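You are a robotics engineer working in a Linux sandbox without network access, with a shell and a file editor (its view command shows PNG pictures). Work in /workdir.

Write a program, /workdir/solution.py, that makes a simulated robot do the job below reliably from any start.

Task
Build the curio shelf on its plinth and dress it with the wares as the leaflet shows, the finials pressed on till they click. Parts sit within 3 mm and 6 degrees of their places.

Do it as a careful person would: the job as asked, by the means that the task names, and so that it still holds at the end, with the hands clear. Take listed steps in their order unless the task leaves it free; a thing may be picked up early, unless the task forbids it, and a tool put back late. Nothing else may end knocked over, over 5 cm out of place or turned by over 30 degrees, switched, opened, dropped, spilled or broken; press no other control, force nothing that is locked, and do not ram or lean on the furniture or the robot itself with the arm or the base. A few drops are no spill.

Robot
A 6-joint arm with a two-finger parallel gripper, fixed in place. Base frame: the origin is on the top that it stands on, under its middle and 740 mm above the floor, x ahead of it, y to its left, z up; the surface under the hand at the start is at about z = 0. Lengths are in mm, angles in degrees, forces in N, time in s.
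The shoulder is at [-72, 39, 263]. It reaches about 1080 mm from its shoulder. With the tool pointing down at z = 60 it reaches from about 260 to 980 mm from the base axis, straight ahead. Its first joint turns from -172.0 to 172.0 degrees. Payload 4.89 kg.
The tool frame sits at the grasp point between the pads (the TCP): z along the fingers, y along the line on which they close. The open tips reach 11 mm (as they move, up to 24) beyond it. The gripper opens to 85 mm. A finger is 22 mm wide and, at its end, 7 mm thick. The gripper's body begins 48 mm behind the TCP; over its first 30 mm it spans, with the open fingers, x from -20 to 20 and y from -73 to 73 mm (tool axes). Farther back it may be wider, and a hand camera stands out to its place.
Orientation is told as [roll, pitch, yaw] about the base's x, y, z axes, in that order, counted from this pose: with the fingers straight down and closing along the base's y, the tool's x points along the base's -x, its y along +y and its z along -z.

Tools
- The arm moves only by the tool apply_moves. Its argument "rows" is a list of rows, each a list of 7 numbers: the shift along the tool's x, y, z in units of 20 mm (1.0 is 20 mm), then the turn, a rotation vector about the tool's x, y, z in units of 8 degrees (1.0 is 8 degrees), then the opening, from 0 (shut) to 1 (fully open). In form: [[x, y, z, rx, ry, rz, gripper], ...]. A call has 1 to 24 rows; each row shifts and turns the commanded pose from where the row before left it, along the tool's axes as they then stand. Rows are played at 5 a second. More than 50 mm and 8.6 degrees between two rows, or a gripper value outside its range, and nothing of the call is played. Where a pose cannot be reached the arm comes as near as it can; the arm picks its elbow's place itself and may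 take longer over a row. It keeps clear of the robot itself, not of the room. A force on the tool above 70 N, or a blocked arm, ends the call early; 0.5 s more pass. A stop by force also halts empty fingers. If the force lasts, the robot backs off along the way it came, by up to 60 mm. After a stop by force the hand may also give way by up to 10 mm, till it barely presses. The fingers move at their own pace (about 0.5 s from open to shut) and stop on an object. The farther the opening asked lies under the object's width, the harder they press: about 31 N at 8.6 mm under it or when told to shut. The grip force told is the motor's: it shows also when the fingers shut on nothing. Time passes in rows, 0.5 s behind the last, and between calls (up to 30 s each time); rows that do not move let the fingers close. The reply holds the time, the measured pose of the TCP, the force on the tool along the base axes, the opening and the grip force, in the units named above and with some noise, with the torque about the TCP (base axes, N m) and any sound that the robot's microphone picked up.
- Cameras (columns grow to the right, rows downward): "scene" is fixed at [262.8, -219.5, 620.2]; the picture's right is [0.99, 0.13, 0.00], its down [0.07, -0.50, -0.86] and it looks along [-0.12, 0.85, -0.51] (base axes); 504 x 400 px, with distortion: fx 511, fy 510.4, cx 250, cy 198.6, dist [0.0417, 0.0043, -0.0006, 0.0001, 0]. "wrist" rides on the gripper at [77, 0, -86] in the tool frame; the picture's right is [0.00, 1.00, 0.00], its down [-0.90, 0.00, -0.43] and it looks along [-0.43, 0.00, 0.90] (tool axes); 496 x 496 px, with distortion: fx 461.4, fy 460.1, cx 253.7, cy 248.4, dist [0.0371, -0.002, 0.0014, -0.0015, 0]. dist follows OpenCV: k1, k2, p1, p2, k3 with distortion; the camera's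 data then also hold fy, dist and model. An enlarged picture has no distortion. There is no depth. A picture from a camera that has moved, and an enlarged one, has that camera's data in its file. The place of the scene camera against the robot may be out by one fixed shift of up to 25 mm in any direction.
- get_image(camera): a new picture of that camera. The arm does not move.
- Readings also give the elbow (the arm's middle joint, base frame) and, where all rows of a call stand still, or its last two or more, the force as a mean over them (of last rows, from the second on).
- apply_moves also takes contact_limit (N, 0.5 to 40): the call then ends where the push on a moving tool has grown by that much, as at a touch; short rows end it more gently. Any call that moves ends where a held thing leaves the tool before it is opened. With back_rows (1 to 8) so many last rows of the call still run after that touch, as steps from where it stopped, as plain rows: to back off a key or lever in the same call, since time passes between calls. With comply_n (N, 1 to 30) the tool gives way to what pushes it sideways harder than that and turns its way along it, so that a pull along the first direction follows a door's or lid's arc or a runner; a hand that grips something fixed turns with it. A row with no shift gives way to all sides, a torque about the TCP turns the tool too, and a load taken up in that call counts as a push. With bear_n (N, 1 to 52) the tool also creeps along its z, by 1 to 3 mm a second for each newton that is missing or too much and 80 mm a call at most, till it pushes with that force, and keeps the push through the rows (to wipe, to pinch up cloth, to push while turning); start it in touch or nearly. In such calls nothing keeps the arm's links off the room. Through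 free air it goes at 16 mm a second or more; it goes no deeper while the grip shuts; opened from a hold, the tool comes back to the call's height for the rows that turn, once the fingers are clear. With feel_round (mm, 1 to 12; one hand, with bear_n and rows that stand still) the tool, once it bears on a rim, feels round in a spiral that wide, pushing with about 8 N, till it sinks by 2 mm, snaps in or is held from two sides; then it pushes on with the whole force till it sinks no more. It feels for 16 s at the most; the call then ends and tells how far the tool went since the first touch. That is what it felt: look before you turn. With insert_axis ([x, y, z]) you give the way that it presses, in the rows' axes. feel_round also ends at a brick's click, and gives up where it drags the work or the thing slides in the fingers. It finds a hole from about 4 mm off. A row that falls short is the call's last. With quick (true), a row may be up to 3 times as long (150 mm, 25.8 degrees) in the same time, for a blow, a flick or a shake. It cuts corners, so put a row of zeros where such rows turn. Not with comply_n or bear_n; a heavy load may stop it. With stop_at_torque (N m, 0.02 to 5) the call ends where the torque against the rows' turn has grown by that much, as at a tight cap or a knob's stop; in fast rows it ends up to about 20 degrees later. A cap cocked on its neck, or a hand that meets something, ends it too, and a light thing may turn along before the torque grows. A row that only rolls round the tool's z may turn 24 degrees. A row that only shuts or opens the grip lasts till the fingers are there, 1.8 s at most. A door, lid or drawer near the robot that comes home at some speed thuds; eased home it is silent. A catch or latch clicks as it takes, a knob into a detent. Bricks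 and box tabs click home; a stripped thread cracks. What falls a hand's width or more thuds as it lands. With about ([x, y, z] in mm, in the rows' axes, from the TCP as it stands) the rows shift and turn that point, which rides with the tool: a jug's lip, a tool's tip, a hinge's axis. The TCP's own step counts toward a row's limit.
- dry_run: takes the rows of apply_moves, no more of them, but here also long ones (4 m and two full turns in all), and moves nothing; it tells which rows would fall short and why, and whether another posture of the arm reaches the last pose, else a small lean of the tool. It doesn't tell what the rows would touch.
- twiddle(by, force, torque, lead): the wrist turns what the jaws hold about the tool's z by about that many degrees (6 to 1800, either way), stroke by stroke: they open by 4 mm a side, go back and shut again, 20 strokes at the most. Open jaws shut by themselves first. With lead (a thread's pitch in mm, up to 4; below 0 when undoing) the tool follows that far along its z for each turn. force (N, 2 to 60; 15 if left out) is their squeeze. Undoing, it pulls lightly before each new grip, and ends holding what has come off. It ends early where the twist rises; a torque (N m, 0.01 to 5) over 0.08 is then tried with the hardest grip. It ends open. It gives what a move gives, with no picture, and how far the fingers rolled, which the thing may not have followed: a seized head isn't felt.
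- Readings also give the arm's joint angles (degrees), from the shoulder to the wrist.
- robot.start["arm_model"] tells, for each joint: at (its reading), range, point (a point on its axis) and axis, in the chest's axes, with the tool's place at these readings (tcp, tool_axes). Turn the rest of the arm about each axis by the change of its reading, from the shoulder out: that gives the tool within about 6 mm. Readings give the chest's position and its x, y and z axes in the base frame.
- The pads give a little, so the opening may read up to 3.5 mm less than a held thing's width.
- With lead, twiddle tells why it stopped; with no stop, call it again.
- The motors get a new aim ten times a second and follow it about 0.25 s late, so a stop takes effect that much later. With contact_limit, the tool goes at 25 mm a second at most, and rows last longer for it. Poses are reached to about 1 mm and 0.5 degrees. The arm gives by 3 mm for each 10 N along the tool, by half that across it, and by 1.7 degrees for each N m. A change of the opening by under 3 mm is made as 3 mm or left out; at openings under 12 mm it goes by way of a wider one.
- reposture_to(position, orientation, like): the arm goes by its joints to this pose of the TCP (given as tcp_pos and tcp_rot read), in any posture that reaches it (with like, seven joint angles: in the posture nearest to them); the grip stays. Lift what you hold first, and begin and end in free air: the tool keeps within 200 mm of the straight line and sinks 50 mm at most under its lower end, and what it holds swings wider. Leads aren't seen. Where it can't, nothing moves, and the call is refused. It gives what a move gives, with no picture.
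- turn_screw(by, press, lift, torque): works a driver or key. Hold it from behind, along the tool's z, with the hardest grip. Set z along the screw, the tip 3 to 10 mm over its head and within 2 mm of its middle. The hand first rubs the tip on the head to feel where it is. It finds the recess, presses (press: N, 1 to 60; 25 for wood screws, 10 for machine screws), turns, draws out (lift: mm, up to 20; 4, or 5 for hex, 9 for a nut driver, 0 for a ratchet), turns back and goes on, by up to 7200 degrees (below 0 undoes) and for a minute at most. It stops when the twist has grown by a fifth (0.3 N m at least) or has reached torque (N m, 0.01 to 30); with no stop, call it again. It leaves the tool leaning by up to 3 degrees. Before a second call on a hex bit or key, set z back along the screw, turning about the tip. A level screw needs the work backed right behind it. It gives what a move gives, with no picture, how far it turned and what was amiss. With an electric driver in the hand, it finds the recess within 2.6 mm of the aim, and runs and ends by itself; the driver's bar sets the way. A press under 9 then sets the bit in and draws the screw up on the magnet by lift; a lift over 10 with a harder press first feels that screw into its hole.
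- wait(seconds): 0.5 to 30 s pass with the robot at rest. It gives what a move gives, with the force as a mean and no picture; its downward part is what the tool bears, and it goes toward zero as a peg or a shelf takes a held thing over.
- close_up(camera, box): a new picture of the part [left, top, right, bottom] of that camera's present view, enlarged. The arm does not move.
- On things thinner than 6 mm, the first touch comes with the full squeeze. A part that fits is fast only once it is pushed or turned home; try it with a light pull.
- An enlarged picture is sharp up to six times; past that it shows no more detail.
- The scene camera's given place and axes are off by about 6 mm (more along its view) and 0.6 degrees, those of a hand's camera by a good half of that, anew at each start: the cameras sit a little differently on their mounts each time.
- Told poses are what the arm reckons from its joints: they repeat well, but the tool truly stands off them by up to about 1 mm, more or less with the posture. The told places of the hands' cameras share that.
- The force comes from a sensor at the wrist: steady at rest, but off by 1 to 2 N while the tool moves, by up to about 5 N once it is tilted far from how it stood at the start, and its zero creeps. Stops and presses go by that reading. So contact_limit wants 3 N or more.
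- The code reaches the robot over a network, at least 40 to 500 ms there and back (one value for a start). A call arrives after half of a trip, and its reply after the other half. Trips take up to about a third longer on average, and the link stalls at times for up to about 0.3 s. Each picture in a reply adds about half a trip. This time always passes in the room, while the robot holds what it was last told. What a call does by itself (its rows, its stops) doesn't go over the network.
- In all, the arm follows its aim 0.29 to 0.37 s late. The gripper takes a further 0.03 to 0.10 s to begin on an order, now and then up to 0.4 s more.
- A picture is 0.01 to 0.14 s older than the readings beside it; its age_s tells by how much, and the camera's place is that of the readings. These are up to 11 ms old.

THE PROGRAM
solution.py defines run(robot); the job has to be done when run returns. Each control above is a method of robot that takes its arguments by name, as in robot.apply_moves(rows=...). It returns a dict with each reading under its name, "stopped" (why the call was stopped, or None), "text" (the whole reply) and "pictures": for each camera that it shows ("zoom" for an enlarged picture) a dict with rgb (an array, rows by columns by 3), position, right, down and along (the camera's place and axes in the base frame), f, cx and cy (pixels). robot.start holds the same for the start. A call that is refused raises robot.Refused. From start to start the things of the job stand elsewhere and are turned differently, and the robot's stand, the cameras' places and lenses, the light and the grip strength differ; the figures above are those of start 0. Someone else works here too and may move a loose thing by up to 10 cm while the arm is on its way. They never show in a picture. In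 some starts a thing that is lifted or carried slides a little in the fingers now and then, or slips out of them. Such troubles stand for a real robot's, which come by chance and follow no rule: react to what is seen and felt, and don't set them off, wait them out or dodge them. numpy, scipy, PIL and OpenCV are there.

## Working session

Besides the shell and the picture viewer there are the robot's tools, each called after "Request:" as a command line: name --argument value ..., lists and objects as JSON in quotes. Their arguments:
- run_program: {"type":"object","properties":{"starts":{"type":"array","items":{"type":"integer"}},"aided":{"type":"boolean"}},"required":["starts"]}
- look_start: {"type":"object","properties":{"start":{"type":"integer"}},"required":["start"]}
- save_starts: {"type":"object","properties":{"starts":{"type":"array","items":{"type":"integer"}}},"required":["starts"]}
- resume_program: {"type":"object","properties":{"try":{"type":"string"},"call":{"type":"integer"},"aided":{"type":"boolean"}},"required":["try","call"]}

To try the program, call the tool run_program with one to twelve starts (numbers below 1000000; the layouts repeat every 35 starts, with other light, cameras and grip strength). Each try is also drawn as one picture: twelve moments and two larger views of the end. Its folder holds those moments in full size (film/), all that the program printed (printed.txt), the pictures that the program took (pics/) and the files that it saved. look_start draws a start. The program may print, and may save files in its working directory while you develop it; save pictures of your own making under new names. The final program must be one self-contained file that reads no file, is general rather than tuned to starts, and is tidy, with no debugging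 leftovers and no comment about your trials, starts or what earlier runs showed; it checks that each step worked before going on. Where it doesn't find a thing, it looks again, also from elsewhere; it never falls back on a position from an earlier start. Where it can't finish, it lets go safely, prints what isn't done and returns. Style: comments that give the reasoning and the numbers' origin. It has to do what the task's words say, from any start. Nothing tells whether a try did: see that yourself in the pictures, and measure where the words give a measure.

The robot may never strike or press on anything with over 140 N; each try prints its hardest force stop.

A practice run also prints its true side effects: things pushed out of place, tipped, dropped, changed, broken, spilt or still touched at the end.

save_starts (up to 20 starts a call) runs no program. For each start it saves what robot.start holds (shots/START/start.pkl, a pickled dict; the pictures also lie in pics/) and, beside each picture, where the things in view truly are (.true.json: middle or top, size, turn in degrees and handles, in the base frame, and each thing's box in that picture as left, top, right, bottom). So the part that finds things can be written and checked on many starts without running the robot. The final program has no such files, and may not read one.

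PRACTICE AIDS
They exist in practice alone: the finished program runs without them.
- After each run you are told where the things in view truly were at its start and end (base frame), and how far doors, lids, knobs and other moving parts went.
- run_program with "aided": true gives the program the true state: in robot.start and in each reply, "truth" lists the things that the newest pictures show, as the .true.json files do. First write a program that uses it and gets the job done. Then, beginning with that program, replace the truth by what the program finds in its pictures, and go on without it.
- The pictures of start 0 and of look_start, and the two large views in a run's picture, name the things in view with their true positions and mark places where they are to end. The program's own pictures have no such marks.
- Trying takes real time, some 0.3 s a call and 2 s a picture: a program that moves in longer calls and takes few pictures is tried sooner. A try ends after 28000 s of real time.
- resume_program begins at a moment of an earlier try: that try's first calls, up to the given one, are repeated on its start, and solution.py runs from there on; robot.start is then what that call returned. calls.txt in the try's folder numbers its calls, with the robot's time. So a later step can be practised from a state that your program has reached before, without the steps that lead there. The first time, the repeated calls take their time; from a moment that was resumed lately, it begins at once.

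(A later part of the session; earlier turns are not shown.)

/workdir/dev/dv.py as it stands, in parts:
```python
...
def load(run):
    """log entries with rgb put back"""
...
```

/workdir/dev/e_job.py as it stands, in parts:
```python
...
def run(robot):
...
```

```bash
cd /workdir/dev; cat ok3.py; cat wrap.py | head -70; grep -h "SWAY" ../runs/078_*/trace.txt ../runs/076_*/trace.txt
```

```text
"""ok3.py RUNPREFIX... : verdict per run from the last true sightings"""
import pickle,glob,sys,numpy as np,collections
np.set_printoptions(precision=1,suppress=True,linewidth=200)
PL={'medium upright':[(-120,52),(0,52)],'tallest upright':[(120,77)],'short upright':[(24,112),(52,162)],'tall upright':[(-92,137)],'long shelf board':[(-48,87)],'short shelf board':[(73,137)],'top shelf board':[(-20,191)],'show cup':[(-60,33.3),(-44,103.3),(88,153.3)],'bud vase':[(62,59.3)],'show teapot':[(-26.5,214)],'show teapot lid':[(-20,243.2)],'brass finial':[(-110,203.8),(70,203.8)]}
for d in sorted(sum((glob.glob(f'/workdir/runs/{a}*') for a in sys.argv[1:]),[])):
    L=pickle.load(open(d+'/log.pkl','rb')); T=[(i,t) for i,(n,k,r) in enumerate(L) for t in r.get('truth') or []]
    if not T: continue
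    S=pickle.load(open(d+'/snaps.pkl','rb'))[-1]; M=S['parts'][-3]['pose']; ex=M[:2,0]/np.linalg.norm(M[:2,0])
    P=[t for i,t in T if t['name']=='shelf plinth'][-1]; out=[]; worst=0
    for name,pl in PL.items():
        for x,z in pl:
            c=[(i,t,np.array([(np.array(t['centre'][:2])-P['centre'][:2])@ex-x,(np.array(t['centre'][:2])-P['centre'][:2])@(-ex[1],ex[0]),t['centre'][2]-z])) for i,t in T if t['name']==name]
            c=[v for v in c if np.abs(v[2]).max()<14]
            if not c: out.append(f'{name}@{x} MISSING'); continue
            i,t,e=c[-1]; tilt=min(t['tilt'],180-t['tilt']) if 'upright' in name else t['tilt']; worst=max(worst,np.hypot(*e[:2]))
            yaw=abs((t['yaw']-P['yaw']+90)%180-90) if name=='show teapot' or 'upright' in name or 'board' in name else 0
            if np.hypot(*e[:2])>2.6 or abs(e[2])>1.2 or tilt>2 or yaw>3: out.append(f'{name}@{x} {e} tilt {tilt} yaw {yaw} (call {i}/{len(L)})')
    print(d[-12:],'worst %.1f'%worst,'; '.join(out)[:230])


# ---- DEV WRAPPER ----
import pickle, time, traceback
np.set_printoptions(precision=2,suppress=True,linewidth=200)
class Logged:
    def __init__(s,robot): s.robot=robot; s.start=robot.start; s.Refused=robot.Refused; s.log=[('start',{},s.strip(robot.start))]
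    @staticmethod
    def strip(r):
        r=dict(r); r['pictures']={k:{a:b for a,b in p.items() if a!='rgb'} for k,p in r.get('pictures',{}).items()}; return r
    def __getattr__(s,name):
        def call(**kw):
            r=getattr(s.robot,name)(**kw); s.log.append((name,kw,s.strip(r))); return r
        return call
_run=run
def run(robot):
    global LOG
    LOG=Logged(robot); t0=time.time()
    try: _run(LOG)
    except BaseException: print(' | '.join(l.strip() for l in traceback.format_exc().split('\n')[3:] if '~~' not in l and '^^' not in l)[-330:])
    finally:
        dbgsnap(JOB); pickle.dump(SNAPS,open('snaps.pkl','wb'))
        pickle.dump(LOG.log,open('log.pkl','wb')); pickle.dump(FITS,open('fits.pkl','wb')); open('trace.txt','w').write('\n'.join(TRACE))
        print('calls',len(LOG.log),'real %.0f cpu %.0f'%(time.time()-t0,time.process_time()))
TRACE=[]
def dbg(*a):
    TRACE.append('[%d] '%(len(LOG.log)-1)+' '.join('%.2f'%x if isinstance(x,float) else str(x) for x in a))
FITS=[]
def dbgname(shape):
    return next((k for k,v in globals().items() if v is shape),None) or (shape.solids,shape.rims)
def dbgfit(views,shape,start,whiten,others,reach,T):
    if len(views)<3: FITS.append(dict(call=len(LOG.log)-1,calls=[v.call for v in views],shape=dbgname(shape),start=start,whiten=whiten,others=[(dbgname(s),U) for s,U in others],reach=reach,T=T,mount=views[0].optics.mount_error,table=views[0].optics.table))
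_init=View.__init__
def _view_init(s,*a): _init(s,*a); s.call=len(LOG.log)-1
View.__init__=_view_init
def snapshot(job):
    a=job.arm
    return dict(call=len(LOG.log)-1,mount=a.optics.mount_error,table=a.optics.table,aim=a.aim,tool=a.tool,gap=a.gap,opening=a.opening,offset=a.offset,
        parts=[{k:v for k,v in vars(p).items() if k not in('shape','place')} for p in job.parts+[job.plinth,job.rack,job.leaflet]],
        held=job.parts.index(job.held) if job.held else None,grip=job.grip,outline=job.outline,bearing=job.bearing,shaken=job.shaken,
        fixed=[(s.colour,s.solids,T) for s,T in job.fixed],clutter=[(np.packbits(c.away==0),c.high[2]) for c,T in job.clutter])
def restore(job,S):
    a=job.arm; a.optics.mount_error,a.optics.table,a.optics.calibrated=S['mount'],S['table'],True
    a.aim,a.tool,a.gap,a.opening,a.offset=S['aim'],S['tool'],S['gap'],S['opening'],S['offset']
    for p,d in zip(job.parts+[job.plinth,job.rack,job.leaflet],S['parts']): vars(p).update({k:v for k,v in d.items() if k!='place'})
    for p in job.parts:
        if p.stand is not None and abs(p.stand[0,0]-1)+abs(p.stand[1,3])>1e-9: p.stand=min(RACK_PLACES,key=lambda P:apart(job.rack.pose@P,p.stand))
    job.held=None if S['held'] is None else job.parts[S['held']]; job.grip=S['grip']; job.outline=S['outline']; job.bearing=S['bearing']; job.shaken=S.get('shaken',True)
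    job.fixed=[(STAND,np.eye(4))]+list(walls(job.outline))
    job.clutter=[(Clutter(np.unpackbits(b).reshape(520,520)>0,h),np.eye(4)) for b,h in S['clutter']]
SNAPS=[]
def dbgsnap(job): SNAPS.append(snapshot(job))
_jinit=Job.__init__
def _job_init(s,arm):
    global JOB
    arm.robot.start['pictures'].setdefault('scene',dict(position=[0,0,900.],along=[1,0,-1.]))
    _jinit(s,arm); JOB=s
    if RESUME:
        import base64,zlib
        S=pickle.loads(zlib.decompress(base64.b64decode(RESUME))); s.survey=lambda: restore(s,S)
Job.__init__=_job_init
RESUME=None
[874] SWAY 4 [-0.15  0.13  0.53] 0.75 0.99331415 2767.41 0.89 0.9885972 4220.21
[698] SWAY 4 [-0.67  0.06  0.63] 0.86 0.99307483 2799.17 0.95 0.99154747 4171.74
[650] SWAY 4 [-1.4  -0.01 -1.72] 0.85 0.9998699 2432.92 0.94 0.9988679 3986.05
[673] SWAY 4 [-0.64  0.08 -0.22] 0.85 1.0 2422.68 0.94 0.99684244 3750.19
[702] SWAY 4 [-0.71  0.8  -0.28] 0.79 0.9916354 2389.91 0.93 0.9984485 3913.92
[712] SWAY 4 [-1.35  0.46 -0.73] 0.77 0.9855607 2775.65 0.84 0.99548334 4151.79
[669] SWAY 4 [-0.16  0.65 -0.19] 0.92 1.0 2362.16 0.97 0.9957034 3712.95
[655] SWAY 4 [-1.69  0.12 -0.15] 0.81 0.9978418 2795.62 0.90 0.9978921 4186.74
[690] SWAY 4 [-0.69  0.36 -0.13] 0.90 0.9992449 2244.50 0.91 0.99785495 4146.62
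[649] SWAY 4 [-0.86  0.23 -1.23] 0.82 0.99421114 2747.70 0.88 0.9974829 4144.00
[699] SWAY 4 [-0.48  0.13 -1.09] 0.88 1.0 2406.35 0.92 0.9964485 4126.20
[817] SWAY 4 [-0.32  0.09 -0.51] 0.87 0.9961409 2416.54 0.89 0.994431 4100.41
[938] SWAY 4 [-0.65 -0.19  0.35] 0.82 0.9935278 2433.48 0.94 0.9955123 3808.91
[660] SWAY 4 [-0.5   0.19 -0.65] 0.74 0.99906445 2775.40 0.84 0.9933978 4171.62
[677] SWAY 4 [-0.8  -0.88 -0.8 ] 0.88 0.9921966 2377.76 0.95 0.99077016 3745.15
[686] SWAY 4 [-1.08  0.41  0.2 ] 0.74 0.99033594 2815.16 0.86 0.9878039 4256.43
[649] SWAY 4 [-0.17 -0.39 -0.73] 0.77 1.0 2777.94 0.89 0.9952284 4186.01
[706] SWAY 4 [-1.06  0.57  0.01] 0.75 0.9980439 2783.04 0.88 0.9956376 4171.05
[829] SWAY 4 [-1.12  0.66 -0.16] 0.75 0.99915946 2220.06 0.89 0.996579 4151.92
[725] SWAY 4 [ 0.31  0.26 -1.32] 0.73 0.99500805 2793.30 0.89 0.9985427 4222.06
[854] SWAY 4 [-1.14  0.57 -0.72] 0.83 1.0 2795.93 0.89 0.9923548 4166.99
[718] SWAY 4 [ 0.23  0.66 -0.57] 0.90 1.0 2343.12 0.94 0.99785364 4158.29
[640] SWAY 4 [-1.24 -1.   -1.43] 0.86 0.99986607 2753.97 0.89 0.99493814 4148.41
[864] SWAY 4 [-0.57  0.51 -1.01] 0.78 0.99071646 2792.89 0.85 0.9913074 4145.09
```

```bash
cd /workdir/dev; cat > st.py <<'EOF'
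import pickle,glob,sys,numpy as np,collections,re
np.set_printoptions(precision=2,suppress=True,linewidth=200)
PL={'medium upright':[(-120,52),(0,52)],'tallest upright':[(120,77)],'short upright':[(24,112),(52,162)],'tall upright':[(-92,137)],'long shelf board':[(-48,87)],'short shelf board':[(73,137)],'top shelf board':[(-20,191)],'show cup':[(-60,33.3),(-44,103.3),(88,153.3)],'bud vase':[(62,59.3)],'show teapot':[(-26.5,214)],'show teapot lid':[(-20,243.2)],'brass finial':[(-110,203.8),(70,203.8)]}
E=collections.defaultdict(list); F=collections.defaultdict(list); SW=[]
for d in sorted(sum((glob.glob(f'/workdir/runs/{a}*') for a in sys.argv[1:]),[])):
    try: L=pickle.load(open(d+'/log.pkl','rb'))
    except Exception: continue
    T=[(i,t) for i,(n,k,r) in enumerate(L) for t in r.get('truth') or []]
    if not T or 'built and dressed' not in open(d+'/printed.txt').read(): continue
    S=pickle.load(open(d+'/snaps.pkl','rb'))[-1]; M=S['parts'][-3]['pose']; ex=M[:2,0]/np.linalg.norm(M[:2,0])
    P=[t for i,t in T if t['name']=='shelf plinth'][-1]
    for name,pl in PL.items():
        for x,z in pl:
            c=[(i,np.array([(np.array(t['centre'][:2])-P['centre'][:2])@ex-x,(np.array(t['centre'][:2])-P['centre'][:2])@(-ex[1],ex[0]),t['centre'][2]-z])) for i,t in T if t['name']==name]
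            c=[v for v in c if np.abs(v[1][:2]).max()<5 and abs(v[1][2])<.9]
            if c: E[name,x].append(c[-1][1][:2]); F[name,x].append(c[min(1,len(c)-1)][1][:2])
            if c and name=='top shelf board':
                m=re.findall(r'SWAY \d \[(.*?)\]',open(d+'/trace.txt').read())
                if m: SW.append(np.r_[c[-1][1][:2],np.array(m[-1].split(),float)])
for k,v in E.items():
    v=np.array(v); f=np.array(F[k]); r=np.hypot(*v.T); print('%-26s'%str(k),len(v),'first',f.mean(0),f.std(0),'end',v.mean(0),v.std(0),'max',np.sort(r)[::-1][:4])
SW=np.array(SW); print(len(SW),'meas-true',(SW[:,2:4]-SW[:,:2]).mean(0),(SW[:,2:4]-SW[:,:2]).std(0),np.corrcoef(SW[:,0],SW[:,2])[0,1],np.corrcoef(SW[:,1],SW[:,3])[0,1])
EOF
python3 st.py 06 07
```

```text
('medium upright', -120)   78 first [-0.07 -0.1 ] [0.49 0.83] end [0.09 0.01] [0.45 0.75] max [2.06 2.01 1.75 1.56]
('medium upright', 0)      78 first [-0.02 -0.07] [0.45 0.5 ] end [0.13 0.03] [0.43 0.48] max [1.41 1.41 1.41 1.  ]
('tallest upright', 120)   78 first [-0.16  0.07] [0.56 0.76] end [-0.15  0.04] [0.48 0.72] max [2.02 1.58 1.56 1.48]
('short upright', 24)      78 first [-0.15  0.07] [0.77 0.89] end [-0.2   0.09] [0.5  0.76] max [1.97 1.78 1.77 1.77]
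('short upright', 52)      78 first [-0.16  0.12] [0.86 0.78] end [-0.37  0.17] [0.59 0.87] max [2.31 2.25 2.21 2.17]
('tall upright', -92)      78 first [0.06 0.09] [0.73 0.76] end [0.03 0.1 ] [0.56 0.71] max [1.75 1.66 1.6  1.59]
('long shelf board', -48)  78 first [0.1  0.03] [0.71 0.69] end [0.03 0.08] [0.51 0.57] max [1.56 1.48 1.45 1.37]
('short shelf board', 73)  78 first [-0.02  0.06] [0.87 0.76] end [-0.33  0.07] [0.54 0.69] max [1.87 1.82 1.64 1.63]
('top shelf board', -20)   78 first [0.19 0.12] [0.89 0.8 ] end [-0.32  0.11] [0.65 0.83] max [2.55 2.46 1.86 1.77]
('show cup', -60)          78 first [0.15 0.2 ] [0.68 0.69] end [0.16 0.19] [0.73 0.81] max [2.79 2.03 2.   1.86]
('show cup', -44)          78 first [0.04 0.11] [0.84 0.72] end [0.14 0.14] [0.71 0.73] max [2.4  2.29 2.07 1.84]
('show cup', 88)           78 first [-0.12  0.14] [0.87 0.95] end [-0.29  0.18] [0.75 0.98] max [2.84 2.59 2.32 2.23]
('bud vase', 62)           78 first [0.2  0.01] [0.75 0.64] end [0.23 0.01] [0.66 0.61] max [2.06 1.96 1.77 1.56]
('show teapot', -26.5)     78 first [-0.13  0.08] [0.78 0.84] end [-0.11  0.16] [0.69 0.9 ] max [2.28 2.21 2.18 2.14]
('show teapot lid', -20)   78 first [ 0.11 -0.05] [0.8  0.96] end [ 0.09 -0.02] [0.74 1.02] max [2.68 2.55 2.41 2.24]
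('brass finial', -110)     12 first [ 0.58 -0.09] [1.1  1.06] end [-0.53  0.17] [0.69 0.75] max [2.06 1.64 1.33 1.24]
('brass finial', 70)       15 first [-0.01  0.27] [0.9  0.76] end [-0.5   0.33] [0.72 0.74] max [2.48 2.12 1.82 1.56]
77 meas-true [-0.39  0.04] [0.54 0.57] 0.574760266207073 0.7365564918847505
```

```bash
cd /workdir; cmp solution.py final_077.py && cmp solution.py runs/077_start321/solution.py && echo same; grep -n -i "dbg\|debug\|pickle\|open(\|truth\|trial\|earlier\|TODO\|time\.sleep" solution.py; echo ---; grep -n -i "#.*\bstarts\?\b\|\"\"\".*\bstarts\?\b\|#.*\bruns\?\b" solution.py | cut -c1-160; echo ---; sed -n 1,60p solution.py; python3 -m pyflakes solution.py 2>/dev/null | head
```

```text
same
1323:    """The poses, without those that lie in the same place as an earlier one."""
---
659:    """The pose that lays the most edge on steps of shading, from a grid round start.
666:    # The grid runs along the three changes that the freedom allows and the pictures show most.
882:        # For each of 8 directions, how far off the nearest edge is that runs that way.
984:# Link sizes as robot.start["arm_model"] gives them.
1055:    # to its own links, than dry runs tell here.
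1102:    # The room runs out steadily past a limit, so that an arm that has strayed there finds back.
1145:    """Yields the upper corners of clear ways up from start, across and down, plainest first.
1763:        # An arm that starts beyond the post has to swing clear of it before it draws in.
2024:        """The best grip that takes the part from start to one of the goals, and that goal; or None.
---
"""Builds the curio shelf on its plinth and dresses it, in the order of the leaflet.

The hand camera finds every part by fitting a model of its edges to pictures: on the table, in
the fingers and in its place. Lengths are in mm, angles in degrees, forces in N.
"""
import contextlib
import copy
import functools
import itertools
from collections import namedtuple

import cv2
import numpy as np
from numpy.linalg import inv as inverse
from scipy.linalg import eigh
from scipy.ndimage import distance_transform_edt
from scipy.spatial import ConvexHull
from scipy.spatial.distance import cdist
from scipy.spatial.transform import Rotation

# ------------------------------------------------------------------------------------------------
# Poses (4 x 4 matrices)
# ------------------------------------------------------------------------------------------------

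X, Y, Z = np.eye(3)


def unit(v):
    return v / np.maximum(np.linalg.norm(v, axis=-1, keepdims=True), 1e-9)


def cross(u, v):
    """As np.cross for two single vectors, and many times as fast."""
    return np.array([u[1] * v[2] - u[2] * v[1], u[2] * v[0] - u[0] * v[2],
                     u[0] * v[1] - u[1] * v[0]])


def pose(position=(0, 0, 0), axes=np.eye(3)):
    T = np.eye(4)
    T[:3, :3], T[:3, 3] = axes, position
    return T


def shift(x, y, z):
    return pose((x, y, z))


def turn(axis, degrees=1.0):
    """A turn about the origin by the rotation vector axis * degrees."""
    return pose(axes=cv2.Rodrigues(np.radians(np.asarray(axis, float) * degrees))[0])


def carry(T, points):
    return np.asarray(points, float) @ T[:3, :3].T + T[:3, 3]


def turn_vector(T):
    return Rotation.from_matrix(T[:3, :3]).as_rotvec(degrees=True)
```

Request:
run_program --starts '[344,345,346,347,348,349,350,351,352,353,354,355]' --aided false

```text
start 344: the program ran to its end; ended at 1525 s after 945 calls; force stops 0; side effects: none; picture: runs/079_start344/film.png
truly, at the start (base frame, mm): shelf plinth middle [284.0, -546.0, 11.0], turned -90.0 degrees; medium upright middle [329.0, -231.0, 48.0], turned -88.0 degrees; medium upright middle [331.0, -295.0, 48.0], turned -88.0 degrees; tallest upright middle [327.0, -167.0, 73.0], turned -88.0 degrees; short upright middle [332.0, -327.0, 38.0], turned -88.0 degrees; tall upright middle [328.0, -199.0, 63.0], turned -88.0 degrees; short upright middle [330.0, -263.0, 38.0], turned -88.0 degrees; long shelf board middle [370.0, -775.0, 5.0], turned -90.0 degrees; short shelf board middle [450.0, -750.0, 5.0], turned -90.0 degrees; top shelf board middle [429.0, -492.0, 9.0], turned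 -98.0 degrees; show cup middle [172.0, -526.0, 14.0], turned 49.0 degrees; show cup middle [67.0, -371.0, 14.0], turned -96.0 degrees; show cup middle [149.0, -361.0, 14.0], turned 36.0 degrees; bud vase middle [419.0, -287.0, 40.0], turned -119.0 degrees; show teapot middle [229.0, -888.0, 25.0], turned -171.0 degrees; show teapot lid middle [424.0, -907.0, 14.0], turned -118.0 degrees
truly, at the end (base frame, mm): shelf plinth middle [284.0, -546.0, 11.0], turned -90.0 degrees; medium upright middle [284.0, -427.0, 52.0], turned 90.0 degrees; medium upright middle [284.0, -547.0, 52.0], turned -90.0 degrees; tallest upright middle [285.0, -666.0, 77.0], turned -90.0 degrees; short upright middle [284.0, -598.0, 162.0], turned -90.0 degrees; tall upright middle [284.0, -455.0, 137.0], turned -90.0 degrees; short upright middle [284.0, -571.0, 112.0], turned 90.0 degrees; long shelf board middle [283.0, -499.0, 87.0], turned -90.0 degrees; short shelf board middle [284.0, -620.0, 137.0], turned -90.0 degrees; top shelf board middle [284.0, -527.0, 191.0], turned -90.0 degrees; show cup middle [284.0, -504.0, 103.0], turned -109.0 degrees; show cup middle [284.0, -634.0, 153.0], turned -152.0 degrees; bud vase middle [284.0, -608.0, 59.0], turned -147.0 degrees; show teapot middle [284.0, -520.0, 214.0], turned -90.0 degrees; show teapot lid middle [284.0, -527.0, 243.0], turned -171.0 degrees; brass finial middle [284.0, -437.0, 204.0], turned 136.0 degrees
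Trying again: the lower short upright slid in the fingers.
Trying again: the right finial slipped out of the fingers.
The shelf is built and dressed.

start 345: the program ran to its end; ended at 1218 s after 696 calls; force stops 0; side effects: none; picture: runs/079_start345/film.png
truly, at the start (base frame, mm): shelf plinth middle [547.0, -182.0, 11.0], turned -44.0 degrees; medium upright middle [431.0, 140.0, 48.0], turned -30.0 degrees; medium upright middle [486.0, 107.0, 48.0], turned -30.0 degrees; tallest upright middle [375.0, 172.0, 73.0], turned -30.0 degrees; short upright middle [513.0, 91.0, 38.0], turned -30.0 degrees; tall upright middle [403.0, 156.0, 63.0], turned -30.0 degrees; short upright middle [458.0, 123.0, 38.0], turned -30.0 degrees; long shelf board middle [785.0, -266.0, 5.0], turned -46.0 degrees; short shelf board middle [794.0, -165.0, 5.0], turned -47.0 degrees; top shelf board middle [608.0, -47.0, 9.0], turned -45.0 degrees; show cup middle [393.0, -184.0, 14.0], turned 105.0 degrees; show cup middle [330.0, -22.0, 14.0], turned 24.0 degrees; show cup middle [480.0, -277.0, 14.0], turned 12.0 degrees; bud vase middle [305.0, -128.0, 40.0], turned 47.0 degrees; show teapot middle [594.0, -455.0, 25.0], turned 18.0 degrees; show teapot lid middle [551.0, -330.0, 14.0], turned 86.0 degrees
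truly, at the end (base frame, mm): shelf plinth middle [547.0, -182.0, 11.0], turned -44.0 degrees; medium upright middle [461.0, -99.0, 52.0], turned 136.0 degrees; medium upright middle [548.0, -182.0, 52.0], turned -44.0 degrees; tallest upright middle [634.0, -265.0, 77.0], turned -44.0 degrees; short upright middle [586.0, -217.0, 162.0], turned -44.0 degrees; tall upright middle [482.0, -118.0, 137.0], turned -43.0 degrees; short upright middle [565.0, -198.0, 112.0], turned -44.0 degrees; long shelf board middle [513.0, -149.0, 87.0], turned -43.0 degrees; short shelf board middle [601.0, -232.0, 137.0], turned -44.0 degrees; top shelf board middle [534.0, -167.0, 191.0], turned -43.0 degrees; show cup middle [505.0, -140.0, 33.0], turned 124.0 degrees; show cup middle [516.0, -151.0, 103.0], turned 42.0 degrees; show cup middle [612.0, -243.0, 153.0], turned -12.0 degrees; bud vase middle [592.0, -225.0, 59.0], turned 166.0 degrees; show teapot middle [529.0, -163.0, 214.0], turned -44.0 degrees; show teapot lid middle [534.0, -168.0, 243.0], turned 58.0 degrees
The shelf is built and dressed.

start 346: the program ran to its end; ended at 1289 s after 772 calls; force stops 0; side effects: none; picture: runs/079_start346/film.png
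truly, at the start (base frame, mm): shelf plinth middle [499.0, -104.0, 11.0], turned 130.0 degrees; medium upright middle [468.0, 115.0, 48.0], turned -43.0 degrees; medium upright middle [515.0, 72.0, 48.0], turned -43.0 degrees; tallest upright middle [421.0, 159.0, 73.0], turned -43.0 degrees; short upright middle [539.0, 50.0, 38.0], turned -43.0 degrees; tall upright middle [444.0, 137.0, 63.0], turned -43.0 degrees; short upright middle [491.0, 94.0, 38.0], turned -43.0 degrees; long shelf board middle [778.0, -264.0, 5.0], turned -49.0 degrees; short shelf board middle [813.0, -177.0, 5.0], turned -45.0 degrees; top shelf board middle [627.0, -80.0, 9.0], turned -47.0 degrees; show cup middle [349.0, -123.0, 14.0], turned 134.0 degrees; show cup middle [515.0, 226.0, 14.0], turned -83.0 degrees; show cup middle [394.0, -211.0, 14.0], turned 149.0 degrees; bud vase middle [227.0, -121.0, 40.0], turned 5.0 degrees; show teapot middle [763.0, -434.0, 25.0], turned -51.0 degrees; show teapot lid middle [525.0, -366.0, 14.0], turned 63.0 degrees
truly, at the end (base frame, mm): shelf plinth middle [499.0, -104.0, 11.0], turned 130.0 degrees; medium upright middle [577.0, -196.0, 52.0], turned 130.0 degrees; medium upright middle [499.0, -104.0, 52.0], turned -50.0 degrees; tallest upright middle [422.0, -13.0, 77.0], turned -49.0 degrees; short upright middle [466.0, -66.0, 162.0], turned -49.0 degrees; tall upright middle [559.0, -175.0, 137.0], turned -49.0 degrees; short upright middle [484.0, -86.0, 112.0], turned -49.0 degrees; long shelf board middle [530.0, -141.0, 87.0], turned 131.0 degrees; short shelf board middle [452.0, -49.0, 137.0], turned 131.0 degrees; top shelf board middle [512.0, -121.0, 191.0], turned -50.0 degrees; show cup middle [538.0, -149.0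, 33.0], turned 145.0 degrees; show cup middle [528.0, -138.0, 103.0], turned -131.0 degrees; show cup middle [443.0, -39.0, 153.0], turned 159.0 degrees; bud vase middle [459.0, -57.0, 59.0], turned -18.0 degrees; show teapot middle [516.0, -125.0, 214.0], turned 130.0 degrees; show teapot lid middle [511.0, -120.0, 243.0], turned 77.0 degrees
Trying again: the right finial slipped out of the fingers.
The shelf is built and dressed.

start 347: the program ran to its end; ended at 1316 s after 731 calls; force stops 0; side effects: none; picture: runs/079_start347/film.png
truly, at the start (base frame, mm): shelf plinth middle [122.0, -517.0, 11.0], turned 11.0 degrees; medium upright middle [362.0, -314.0, 48.0], turned -85.0 degrees; medium upright middle [368.0, -378.0, 48.0], turned -85.0 degrees; tallest upright middle [357.0, -251.0, 73.0], turned -85.0 degrees; short upright middle [371.0, -410.0, 38.0], turned -85.0 degrees; tall upright middle [360.0, -282.0, 63.0], turned -85.0 degrees; short upright middle [365.0, -346.0, 38.0], turned -85.0 degrees; long shelf board middle [130.0, -777.0, 5.0], turned 4.0 degrees; short shelf board middle [371.0, -803.0, 5.0], turned -92.0 degrees; top shelf board middle [420.0, -598.0, 9.0], turned -95.0 degrees; show cup middle [44.0, -374.0, 14.0], turned -165.0 degrees; show cup middle [231.0, -328.0, 14.0], turned 93.0 degrees; show cup middle [322.0, -498.0, 14.0], turned 97.0 degrees; bud vase middle [172.0, -249.0, 40.0], turned 20.0 degrees; show teapot middle [270.0, -913.0, 25.0], turned -130.0 degrees; show teapot lid middle [304.0, -691.0, 14.0], turned -25.0 degrees
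truly, at the end (base frame, mm): shelf plinth middle [122.0, -517.0, 11.0], turned 11.0 degrees; medium upright middle [4.0, -539.0, 52.0], turned 11.0 degrees; medium upright middle [122.0, -517.0, 52.0], turned -169.0 degrees; tallest upright middle [239.0, -495.0, 77.0], turned -169.0 degrees; short upright middle [172.0, -507.0, 162.0], turned -169.0 degrees; tall upright middle [31.0, -534.0, 137.0], turned -169.0 degrees; short upright middle [145.0, -513.0, 112.0], turned -169.0 degrees; long shelf board middle [74.0, -526.0, 87.0], turned 11.0 degrees; short shelf board middle [193.0, -504.0, 137.0], turned 11.0 degrees; top shelf board middle [101.0, -521.0, 191.0], turned -169.0 degrees; show cup middle [78.0, -526.0, 103.0], turned 24.0 degrees; show cup middle [207.0, -501.0, 153.0], turned 146.0 degrees; bud vase middle [183.0, -506.0, 59.0], turned -50.0 degrees; show teapot middle [95.0, -522.0, 214.0], turned 11.0 degrees; show teapot lid middle [102.0, -521.0, 243.0], turned -39.0 degrees; brass finial middle [12.0, -538.0, 204.0], turned -71.0 degrees
The shelf is built and dressed.

start 348: the program ran to its end; ended at 1244 s after 704 calls; force stops 0; side effects: none; picture: runs/079_start348/film.png
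truly, at the start (base frame, mm): shelf plinth middle [488.0, -120.0, 11.0], turned -35.0 degrees; medium upright middle [414.0, 144.0, 48.0], turned -54.0 degrees; medium upright middle [452.0, 93.0, 48.0], turned -54.0 degrees; tallest upright middle [376.0, 196.0, 73.0], turned -54.0 degrees; short upright middle [471.0, 67.0, 38.0], turned -54.0 degrees; tall upright middle [395.0, 170.0, 63.0], turned -54.0 degrees; short upright middle [433.0, 119.0, 38.0], turned -54.0 degrees; long shelf board middle [776.0, -312.0, 5.0], turned -13.0 degrees; short shelf board middle [813.0, -177.0, 5.0], turned -45.0 degrees; top shelf board middle [621.0, -40.0, 9.0], turned -41.0 degrees; show cup middle [306.0, -182.0, 14.0], turned -112.0 degrees; show cup middle [224.0, -61.0, 14.0], turned 10.0 degrees; bud vase middle [467.0, 225.0, 40.0], turned -38.0 degrees; show teapot lid middle [422.0, -222.0, 14.0], turned 117.0 degrees; brass finial middle [610.0, -252.0, 8.0], turned 111.0 degrees; curio shelf leaflet middle [752.0, 73.0, 135.0], turned -45.0 degrees
truly, at the end (base frame, mm): shelf plinth middle [488.0, -120.0, 11.0], turned -35.0 degrees; medium upright middle [390.0, -52.0, 52.0], turned 145.0 degrees; medium upright middle [488.0, -120.0, 52.0], turned -35.0 degrees; tallest upright middle [587.0, -188.0, 77.0], turned -34.0 degrees; short upright middle [531.0, -150.0, 162.0], turned -35.0 degrees; tall upright middle [412.0, -68.0, 137.0], turned -35.0 degrees; short upright middle [507.0, -134.0, 112.0], turned -35.0 degrees; long shelf board middle [449.0, -93.0, 87.0], turned -35.0 degrees; short shelf board middle [548.0, -162.0, 137.0], turned -34.0 degrees; top shelf board middle [471.0, -109.0, 191.0], turned -35.0 degrees; show cup middle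 [440.0, -86.0, 33.0], turned -67.0 degrees; show cup middle [452.0, -95.0, 103.0], turned 20.0 degrees; show cup middle [561.0, -171.0, 153.0], turned -91.0 degrees; bud vase middle [539.0, -155.0, 59.0], turned -69.0 degrees; show teapot middle [466.0, -105.0, 214.0], turned -35.0 degrees; show teapot lid middle [472.0, -109.0, 243.0], turned 142.0 degrees
The shelf is built and dressed.

start 349: the program ran to its end; ended at 1209 s after 742 calls; force stops 0; side effects: none; picture: runs/079_start349/film.png
truly, at the start (base frame, mm): shelf plinth middle [269.0, -557.0, 11.0], turned -86.0 degrees; medium upright middle [411.0, -278.0, 48.0], turned -79.0 degrees; medium upright middle [423.0, -341.0, 48.0], turned -79.0 degrees; tallest upright middle [399.0, -215.0, 73.0], turned -79.0 degrees; short upright middle [430.0, -373.0, 38.0], turned -79.0 degrees; tall upright middle [405.0, -247.0, 63.0], turned -79.0 degrees; short upright middle [417.0, -310.0, 38.0], turned -79.0 degrees; long shelf board middle [370.0, -775.0, 5.0], turned -92.0 degrees; short shelf board middle [450.0, -750.0, 5.0], turned -90.0 degrees; top shelf board middle [391.0, -527.0, 9.0], turned -85.0 degrees; show cup middle [221.0, -339.0, 14.0], turned -133.0 degrees; show cup middle [316.0, -250.0, 14.0], turned -98.0 degrees; show cup middle [208.0, -246.0, 14.0], turned -163.0 degrees; bud vase middle [87.0, -473.0, 40.0], turned 174.0 degrees; show teapot middle [180.0, -789.0, 25.0], turned 104.0 degrees; show teapot lid middle [297.0, -843.0, 14.0], turned -112.0 degrees
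truly, at the end (base frame, mm): shelf plinth middle [269.0, -557.0, 11.0], turned -86.0 degrees; medium upright middle [261.0, -438.0, 52.0], turned 94.0 degrees; medium upright middle [269.0, -557.0, 52.0], turned -86.0 degrees; tallest upright middle [277.0, -677.0, 77.0], turned -86.0 degrees; short upright middle [274.0, -608.0, 162.0], turned -86.0 degrees; tall upright middle [263.0, -465.0, 137.0], turned -86.0 degrees; short upright middle [271.0, -581.0, 112.0], turned -86.0 degrees; long shelf board middle [266.0, -509.0, 87.0], turned -86.0 degrees; short shelf board middle [275.0, -629.0, 137.0], turned -86.0 degrees; top shelf board middle [269.0, -536.0, 191.0], turned -86.0 degrees; show cup middle [265.0, -498.0, 33.0], turned -120.0 degrees; show cup middle [267.0, -513.0, 103.0], turned 94.0 degrees; show cup middle [277.0, -644.0, 153.0], turned -150.0 degrees; bud vase middle [273.0, -619.0, 59.0], turned -151.0 degrees; show teapot middle [269.0, -530.0, 214.0], turned -85.0 degrees; show teapot lid middle [269.0, -536.0, 243.0], turned -113.0 degrees
The shelf is built and dressed.

start 350: the program ran to its end; ended at 1777 s after 875 calls; force stops 0; side effects: none; picture: runs/079_start350/film.png
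truly, at the start (base frame, mm): shelf plinth middle [241.0, 595.0, 11.0], turned 47.0 degrees; medium upright middle [-28.0, 507.0, 48.0], turned 56.0 degrees; medium upright middle [8.0, 560.0, 48.0], turned 56.0 degrees; tallest upright middle [-64.0, 454.0, 73.0], turned 56.0 degrees; short upright middle [26.0, 587.0, 38.0], turned 56.0 degrees; tall upright middle [-46.0, 480.0, 63.0], turned 56.0 degrees; short upright middle [-10.0, 533.0, 38.0], turned 56.0 degrees; long shelf board middle [415.0, 858.0, 5.0], turned -127.0 degrees; short shelf board middle [263.0, 869.0, 5.0], turned 47.0 degrees; top shelf board middle [108.0, 731.0, 9.0], turned 46.0 degrees; show cup middle [-202.0, 488.0, 14.0], turned -48.0 degrees; show cup middle [-120.0, 569.0, 14.0], turned -108.0 degrees; show cup middle [127.0, 413.0, 14.0], turned 82.0 degrees; bud vase middle [344.0, 562.0, 40.0], turned 63.0 degrees; show teapot middle [522.0, 726.0, 25.0], turned -107.0 degrees; show teapot lid middle [479.0, 804.0, 14.0], turned -39.0 degrees
truly, at the end (base frame, mm): shelf plinth middle [241.0, 595.0, 11.0], turned 47.0 degrees; medium upright middle [160.0, 507.0, 52.0], turned -133.0 degrees; medium upright middle [241.0, 595.0, 52.0], turned 47.0 degrees; tallest upright middle [322.0, 683.0, 77.0], turned 47.0 degrees; short upright middle [276.0, 633.0, 162.0], turned 47.0 degrees; tall upright middle [179.0, 527.0, 137.0], turned 47.0 degrees; short upright middle [257.0, 612.0, 112.0], turned 47.0 degrees; long shelf board middle [209.0, 559.0, 87.0], turned 47.0 degrees; short shelf board middle [290.0, 648.0, 137.0], turned 47.0 degrees; top shelf board middle [227.0, 580.0, 191.0], turned 47.0 degrees; show cup middle [212.0, 562.0, 103.0], turned 22.0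 degrees; show cup middle [301.0, 660.0, 153.0], turned 68.0 degrees; bud vase middle [283.0, 641.0, 59.0], turned 72.0 degrees; show teapot middle [223.0, 576.0, 214.0], turned 47.0 degrees; show teapot lid middle [228.0, 580.0, 243.0], turned -35.0 degrees; brass finial middle [166.0, 514.0, 204.0], turned -101.0 degrees
Trying again: the upper short upright slipped out of the fingers.
Trying again: the right finial isn't where it was.
The shelf is built and dressed.

start 351: the program ran to its end; ended at 1449 s after 847 calls; force stops 0; side effects: none; picture: runs/079_start351/film.png
truly, at the start (base frame, mm): shelf plinth middle [64.0, -612.0, 11.0], turned 173.0 degrees; medium upright middle [416.0, -305.0, 48.0], turned -103.0 degrees; medium upright middle [402.0, -368.0, 48.0], turned -103.0 degrees; tallest upright middle [430.0, -243.0, 73.0], turned -103.0 degrees; short upright middle [395.0, -399.0, 38.0], turned -103.0 degrees; tall upright middle [423.0, -274.0, 63.0], turned -103.0 degrees; short upright middle [409.0, -336.0, 38.0], turned -103.0 degrees; long shelf board middle [383.0, -828.0, 5.0], turned -86.0 degrees; short shelf board middle [518.0, -882.0, 5.0], turned -32.0 degrees; top shelf board middle [417.0, -596.0, 9.0], turned -97.0 degrees; show cup middle [251.0, -465.0, 14.0], turned -96.0 degrees; show cup middle [269.0, -363.0, 14.0], turned 163.0 degrees; show cup middle [34.0, -464.0, 14.0], turned -30.0 degrees; bud vase middle [303.0, -248.0, 40.0], turned 119.0 degrees; show teapot middle [231.0, -784.0, 25.0], turned 157.0 degrees; show teapot lid middle [307.0, -695.0, 14.0], turned 132.0 degrees
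truly, at the end (base frame, mm): shelf plinth middle [64.0, -612.0, 11.0], turned 173.0 degrees; medium upright middle [183.0, -626.0, 52.0], turned 173.0 degrees; medium upright middle [64.0, -613.0, 52.0], turned 173.0 degrees; tallest upright middle [-56.0, -599.0, 77.0], turned -6.0 degrees; short upright middle [12.0, -606.0, 162.0], turned 174.0 degrees; tall upright middle [155.0, -623.0, 137.0], turned -7.0 degrees; short upright middle [40.0, -610.0, 112.0], turned 174.0 degrees; long shelf board middle [111.0, -618.0, 87.0], turned 174.0 degrees; short shelf board middle [-9.0, -604.0, 137.0], turned 174.0 degrees; top shelf board middle [83.0, -615.0, 191.0], turned 173.0 degrees; show cup middle [124.0, -619.0, 33.0], turned -169.0 degrees; show cup middle [107.0, -618.0, 103.0], turned -124.0 degrees; show cup middle [-23.0, -603.0, 153.0], turned 2.0 degrees; bud vase middle [3.0, -605.0, 59.0], turned 32.0 degrees; show teapot middle [231.0, -784.0, 25.0], turned 157.0 degrees; show teapot lid middle [315.0, -711.0, 14.0], turned 128.0 degrees
Trying again: the short board slipped out of the fingers.
Trying again: there is no clear way for the arm.
Trying again: the right finial isn't where it was.
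Trying again: the right finial slipped out of the fingers.
Trying again: there is no clear way for the arm.
Trying again: there is no clear way for the arm.
Trying again: there is no clear way for the arm.
Trying again: there is no clear way for the arm.
Trying again: there is no clear way for the arm.
Trying again: there is no clear way for the arm.
Stopping: there is no way to take the right finial.
Not in place: right finial, teapot, lid.

start 352: the program ran to its end; ended at 1431 s after 744 calls; force stops 0; side effects: none; picture: runs/079_start352/film.png
truly, at the start (base frame, mm): shelf plinth middle [131.0, -632.0, 11.0], turned 167.0 degrees; medium upright middle [358.0, -271.0, 48.0], turned -97.0 degrees; medium upright middle [350.0, -334.0, 48.0], turned -97.0 degrees; tallest upright middle [366.0, -207.0, 73.0], turned -97.0 degrees; short upright middle [346.0, -366.0, 38.0], turned -97.0 degrees; tall upright middle [362.0, -239.0, 63.0], turned -97.0 degrees; short upright middle [354.0, -302.0, 38.0], turned -97.0 degrees; long shelf board middle [354.0, -831.0, 5.0], turned -89.0 degrees; short shelf board middle [450.0, -800.0, 5.0], turned -90.0 degrees; top shelf board middle [370.0, -594.0, 9.0], turned -73.0 degrees; show cup middle [162.0, -505.0, 14.0], turned 49.0 degrees; show cup middle [159.0, -368.0, 14.0], turned -140.0 degrees; show cup middle [253.0, -367.0, 14.0], turned 28.0 degrees; bud vase middle [207.0, -284.0, 40.0], turned 124.0 degrees; show teapot middle [204.0, -842.0, 25.0], turned -139.0 degrees; show teapot lid middle [258.0, -932.0, 14.0], turned 13.0 degrees
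truly, at the end (base frame, mm): shelf plinth middle [131.0, -632.0, 11.0], turned 167.0 degrees; medium upright middle [248.0, -659.0, 52.0], turned 167.0 degrees; medium upright middle [131.0, -632.0, 52.0], turned -13.0 degrees; tallest upright middle [14.0, -604.0, 77.0], turned 167.0 degrees; short upright middle [81.0, -620.0, 162.0], turned -13.0 degrees; tall upright middle [221.0, -653.0, 137.0], turned -13.0 degrees; short upright middle [108.0, -626.0, 112.0], turned -13.0 degrees; long shelf board middle [178.0, -643.0, 87.0], turned 167.0 degrees; short shelf board middle [60.0, -615.0, 137.0], turned 167.0 degrees; top shelf board middle [151.0, -637.0, 191.0], turned -13.0 degrees; show cup middle [189.0, -646.0, 33.0], turned 95.0 degrees; show cup middle [174.0, -641.0, 103.0], turned -76.0 degrees; show cup middle [46.0, -611.0, 153.0], turned 94.0 degrees; bud vase middle [71.0, -618.0, 59.0], turned 71.0 degrees; show teapot middle [157.0, -638.0, 214.0], turned 167.0 degrees; show teapot lid middle [151.0, -635.0, 243.0], turned -62.0 degrees
The shelf is built and dressed.

start 353: the program ran to its end; ended at 1439 s after 802 calls; force stops 0; side effects: none; picture: runs/079_start353/film.png
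truly, at the start (base frame, mm): shelf plinth middle [508.0, -184.0, 11.0], turned -50.0 degrees; medium upright middle [406.0, 109.0, 48.0], turned -44.0 degrees; medium upright middle [452.0, 64.0, 48.0], turned -44.0 degrees; tallest upright middle [360.0, 153.0, 73.0], turned -44.0 degrees; short upright middle [475.0, 42.0, 38.0], turned -44.0 degrees; tall upright middle [383.0, 131.0, 63.0], turned -44.0 degrees; short upright middle [429.0, 87.0, 38.0], turned -44.0 degrees; long shelf board middle [753.0, -239.0, 5.0], turned -44.0 degrees; short shelf board middle [906.0, -218.0, 5.0], turned 153.0 degrees; top shelf board middle [623.0, -47.0, 9.0], turned -51.0 degrees; show cup middle [300.0, -58.0, 14.0], turned 57.0 degrees; show cup middle [365.0, -220.0, 14.0], turned 141.0 degrees; show cup middle [478.0, -327.0, 14.0], turned 121.0 degrees; show teapot middle [646.0, -396.0, 25.0], turned -147.0 degrees; show teapot lid middle [533.0, -374.0, 14.0], turned 148.0 degrees; brass finial middle [624.0, -161.0, 8.0], turned 75.0 degrees
truly, at the end (base frame, mm): shelf plinth middle [508.0, -184.0, 11.0], turned -50.0 degrees; medium upright middle [431.0, -91.0, 52.0], turned 130.0 degrees; medium upright middle [508.0, -184.0, 52.0], turned -50.0 degrees; tallest upright middle [584.0, -276.0, 77.0], turned -51.0 degrees; short upright middle [540.0, -223.0, 162.0], turned -50.0 degrees; tall upright middle [448.0, -113.0, 137.0], turned -50.0 degrees; short upright middle [523.0, -202.0, 112.0], turned -50.0 degrees; long shelf board middle [477.0, -147.0, 87.0], turned -50.0 degrees; short shelf board middle [554.0, -239.0, 137.0], turned -50.0 degrees; top shelf board middle [494.0, -168.0, 191.0], turned -50.0 degrees; show cup middle [480.0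, -149.0, 103.0], turned -47.0 degrees; show cup middle [563.0, -250.0, 153.0], turned -72.0 degrees; bud vase middle [547.0, -231.0, 59.0], turned 89.0 degrees; show teapot middle [490.0, -163.0, 214.0], turned -51.0 degrees; show teapot lid middle [495.0, -168.0, 243.0], turned 172.0 degrees; brass finial middle [551.0, -237.0, 204.0], turned -103.0 degrees
Trying again: the left medium upright doesn't seem to sit well.
Trying again: the right finial slipped out of the fingers.
The shelf is built and dressed.

start 354: the program ran to its end; ended at 1327 s after 743 calls; force stops 0; side effects: none; picture: runs/079_start354/film.png
truly, at the start (base frame, mm): shelf plinth middle [162.0, -504.0, 11.0], turned -11.0 degrees; medium upright middle [384.0, -325.0, 48.0], turned -75.0 degrees; medium upright middle [401.0, -386.0, 48.0], turned -75.0 degrees; tallest upright middle [367.0, -263.0, 73.0], turned -75.0 degrees; short upright middle [410.0, -417.0, 38.0], turned -75.0 degrees; tall upright middle [376.0, -294.0, 63.0], turned -75.0 degrees; short upright middle [393.0, -356.0, 38.0], turned -75.0 degrees; long shelf board middle [317.0, -764.0, 5.0], turned -87.0 degrees; short shelf board middle [405.0, -817.0, 5.0], turned -84.0 degrees; top shelf board middle [431.0, -586.0, 9.0], turned -89.0 degrees; show cup middle [123.0, -620.0, 14.0], turned 103.0 degrees; show cup middle [200.0, -384.0, 14.0], turned -59.0 degrees; show cup middle [204.0, -643.0, 14.0], turned -59.0 degrees; bud vase middle [212.0, -296.0, 40.0], turned 68.0 degrees; show teapot middle [59.0, -768.0, 25.0], turned 59.0 degrees; show teapot lid middle [239.0, -874.0, 14.0], turned 171.0 degrees
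truly, at the end (base frame, mm): shelf plinth middle [162.0, -504.0, 11.0], turned -11.0 degrees; medium upright middle [45.0, -482.0, 52.0], turned -10.0 degrees; medium upright middle [163.0, -504.0, 52.0], turned -11.0 degrees; tallest upright middle [280.0, -526.0, 77.0], turned -10.0 degrees; short upright middle [214.0, -515.0, 162.0], turned -10.0 degrees; tall upright middle [73.0, -487.0, 137.0], turned 169.0 degrees; short upright middle [186.0, -509.0, 112.0], turned -10.0 degrees; long shelf board middle [116.0, -496.0, 87.0], turned -11.0 degrees; short shelf board middle [234.0, -518.0, 137.0], turned -10.0 degrees; top shelf board middle [143.0, -501.0, 191.0], turned -11.0 degrees; show cup middle [104.0, -493.0, 33.0], turned 167.0 degrees; show cup middle [120.0, -497.0, 103.0], turned -146.0 degrees; show cup middle [248.0, -521.0, 153.0], turned 173.0 degrees; bud vase middle [224.0, -515.0, 59.0], turned 115.0 degrees; show teapot middle [137.0, -500.0, 214.0], turned -11.0 degrees; show teapot lid middle [143.0, -502.0, 243.0], turned 147.0 degrees
Trying again: the left finial isn't where it was.
The shelf is built and dressed.

start 355: the program ran to its end; ended at 1127 s after 592 calls; force stops 0; side effects: none; picture: runs/079_start355/film.png
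truly, at the start (base frame, mm): shelf plinth middle [592.0, -225.0, 11.0], turned -44.0 degrees; medium upright middle [518.0, 63.0, 48.0], turned -40.0 degrees; medium upright middle [567.0, 21.0, 48.0], turned -40.0 degrees; tallest upright middle [469.0, 104.0, 73.0], turned -40.0 degrees; short upright middle [592.0, 1.0, 38.0], turned -40.0 degrees; tall upright middle [494.0, 83.0, 63.0], turned -40.0 degrees; short upright middle [543.0, 42.0, 38.0], turned -40.0 degrees; long shelf board middle [862.0, -379.0, 5.0], turned -54.0 degrees; short shelf board middle [880.0, -252.0, 5.0], turned -40.0 degrees; top shelf board middle [715.0, -128.0, 9.0], turned -60.0 degrees; show cup middle [499.0, -303.0, 14.0], turned -34.0 degrees; show cup middle [425.0, -251.0, 14.0], turned 141.0 degrees; show cup middle [392.0, 19.0, 14.0], turned -11.0 degrees; bud vase middle [312.0, -108.0, 40.0], turned -116.0 degrees; show teapot middle [640.0, -441.0, 25.0], turned 10.0 degrees; show teapot lid middle [807.0, -539.0, 14.0], turned -172.0 degrees
truly, at the end (base frame, mm): shelf plinth middle [592.0, -225.0, 11.0], turned -44.0 degrees; medium upright middle [506.0, -141.0, 52.0], turned 136.0 degrees; medium upright middle [593.0, -225.0, 52.0], turned -44.0 degrees; tallest upright middle [678.0, -309.0, 77.0], turned -44.0 degrees; short upright middle [631.0, -260.0, 162.0], turned -45.0 degrees; tall upright middle [527.0, -161.0, 137.0], turned -44.0 degrees; short upright middle [610.0, -241.0, 112.0], turned -44.0 degrees; long shelf board middle [558.0, -191.0, 87.0], turned -44.0 degrees; short shelf board middle [645.0, -275.0, 137.0], turned -45.0 degrees; top shelf board middle [579.0, -210.0, 191.0], turned -44.0 degrees; show cup middle [549.0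, -183.0, 33.0], turned -19.0 degrees; show cup middle [561.0, -194.0, 103.0], turned -41.0 degrees; show cup middle [656.0, -286.0, 153.0], turned -37.0 degrees; bud vase middle [636.0, -268.0, 59.0], turned 1.0 degrees; show teapot middle [640.0, -441.0, 25.0], turned 10.0 degrees; show teapot lid middle [807.0, -539.0, 14.0], turned -172.0 degrees
Trying again: the right finial slipped out of the fingers.
Stopping: there is no way to take the right finial.
Not in place: right finial, teapot, lid.
```

```bash
cd /workdir/runs; python3 - <<'EOF'
import cv2,numpy as np,glob,json
for run,n in(('079_start355',12),('079_start351',12)):
    fs=sorted(glob.glob(run+'/pics/*.png'),key=lambda f:int(f.split('/')[-1].split('_')[0]))
    print(run,[f.split('/')[-1][:-4] for f in fs[-40:]])
    fs=fs[-24:]
    ims=[]
    for f in fs:
        im=cv2.resize(cv2.imread(f),(300,300)); cv2.putText(im,f.split('/')[-1][:-4],(5,20),0,.6,(255,0,0),2); ims.append(im)
    cv2.imwrite(f'/workdir/v/{run[-3:]}.png',np.vstack([np.hstack(ims[i:i+6]) for i in range(0,len(ims),6)]))
EOF
```

```text
079_start355 ['454_wrist', '471_wrist', '474_wrist', '477_zoom', '480_zoom', '483_zoom', '487_wrist', '489_wrist', '501_wrist', '504_wrist', '507_wrist', '510_wrist', '513_wrist', '516_wrist', '519_wrist', '521_wrist', '537_wrist', '540_wrist', '544_zoom', '547_zoom', '550_zoom', '554_zoom', '558_zoom', '561_wrist', '565_zoom', '568_zoom', '571_zoom', '574_wrist', '576_wrist', '591_wrist', '609_wrist', '612_zoom', '616_zoom', '620_zoom', '627_wrist', '630_wrist', '633_wrist', '636_wrist', '639_zoom', '644_zoom']
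079_start351 ['645_zoom', '648_zoom', '650_wrist', '656_zoom', '660_zoom', '663_wrist', '666_zoom', '669_zoom', '672_zoom', '676_wrist', '678_wrist', '693_wrist', '709_wrist', '713_zoom', '716_zoom', '720_wrist', '723_wrist', '726_wrist', '729_wrist', '732_zoom', '735_zoom', '738_zoom', '741_zoom', '745_zoom', '748_zoom', '751_zoom', '758_wrist', '761_wrist', '764_wrist', '767_wrist', '770_zoom', '773_zoom', '776_zoom', '780_zoom', '801_wrist', '821_wrist', '842_wrist', '862_wrist', '882_wrist', '902_wrist']
```

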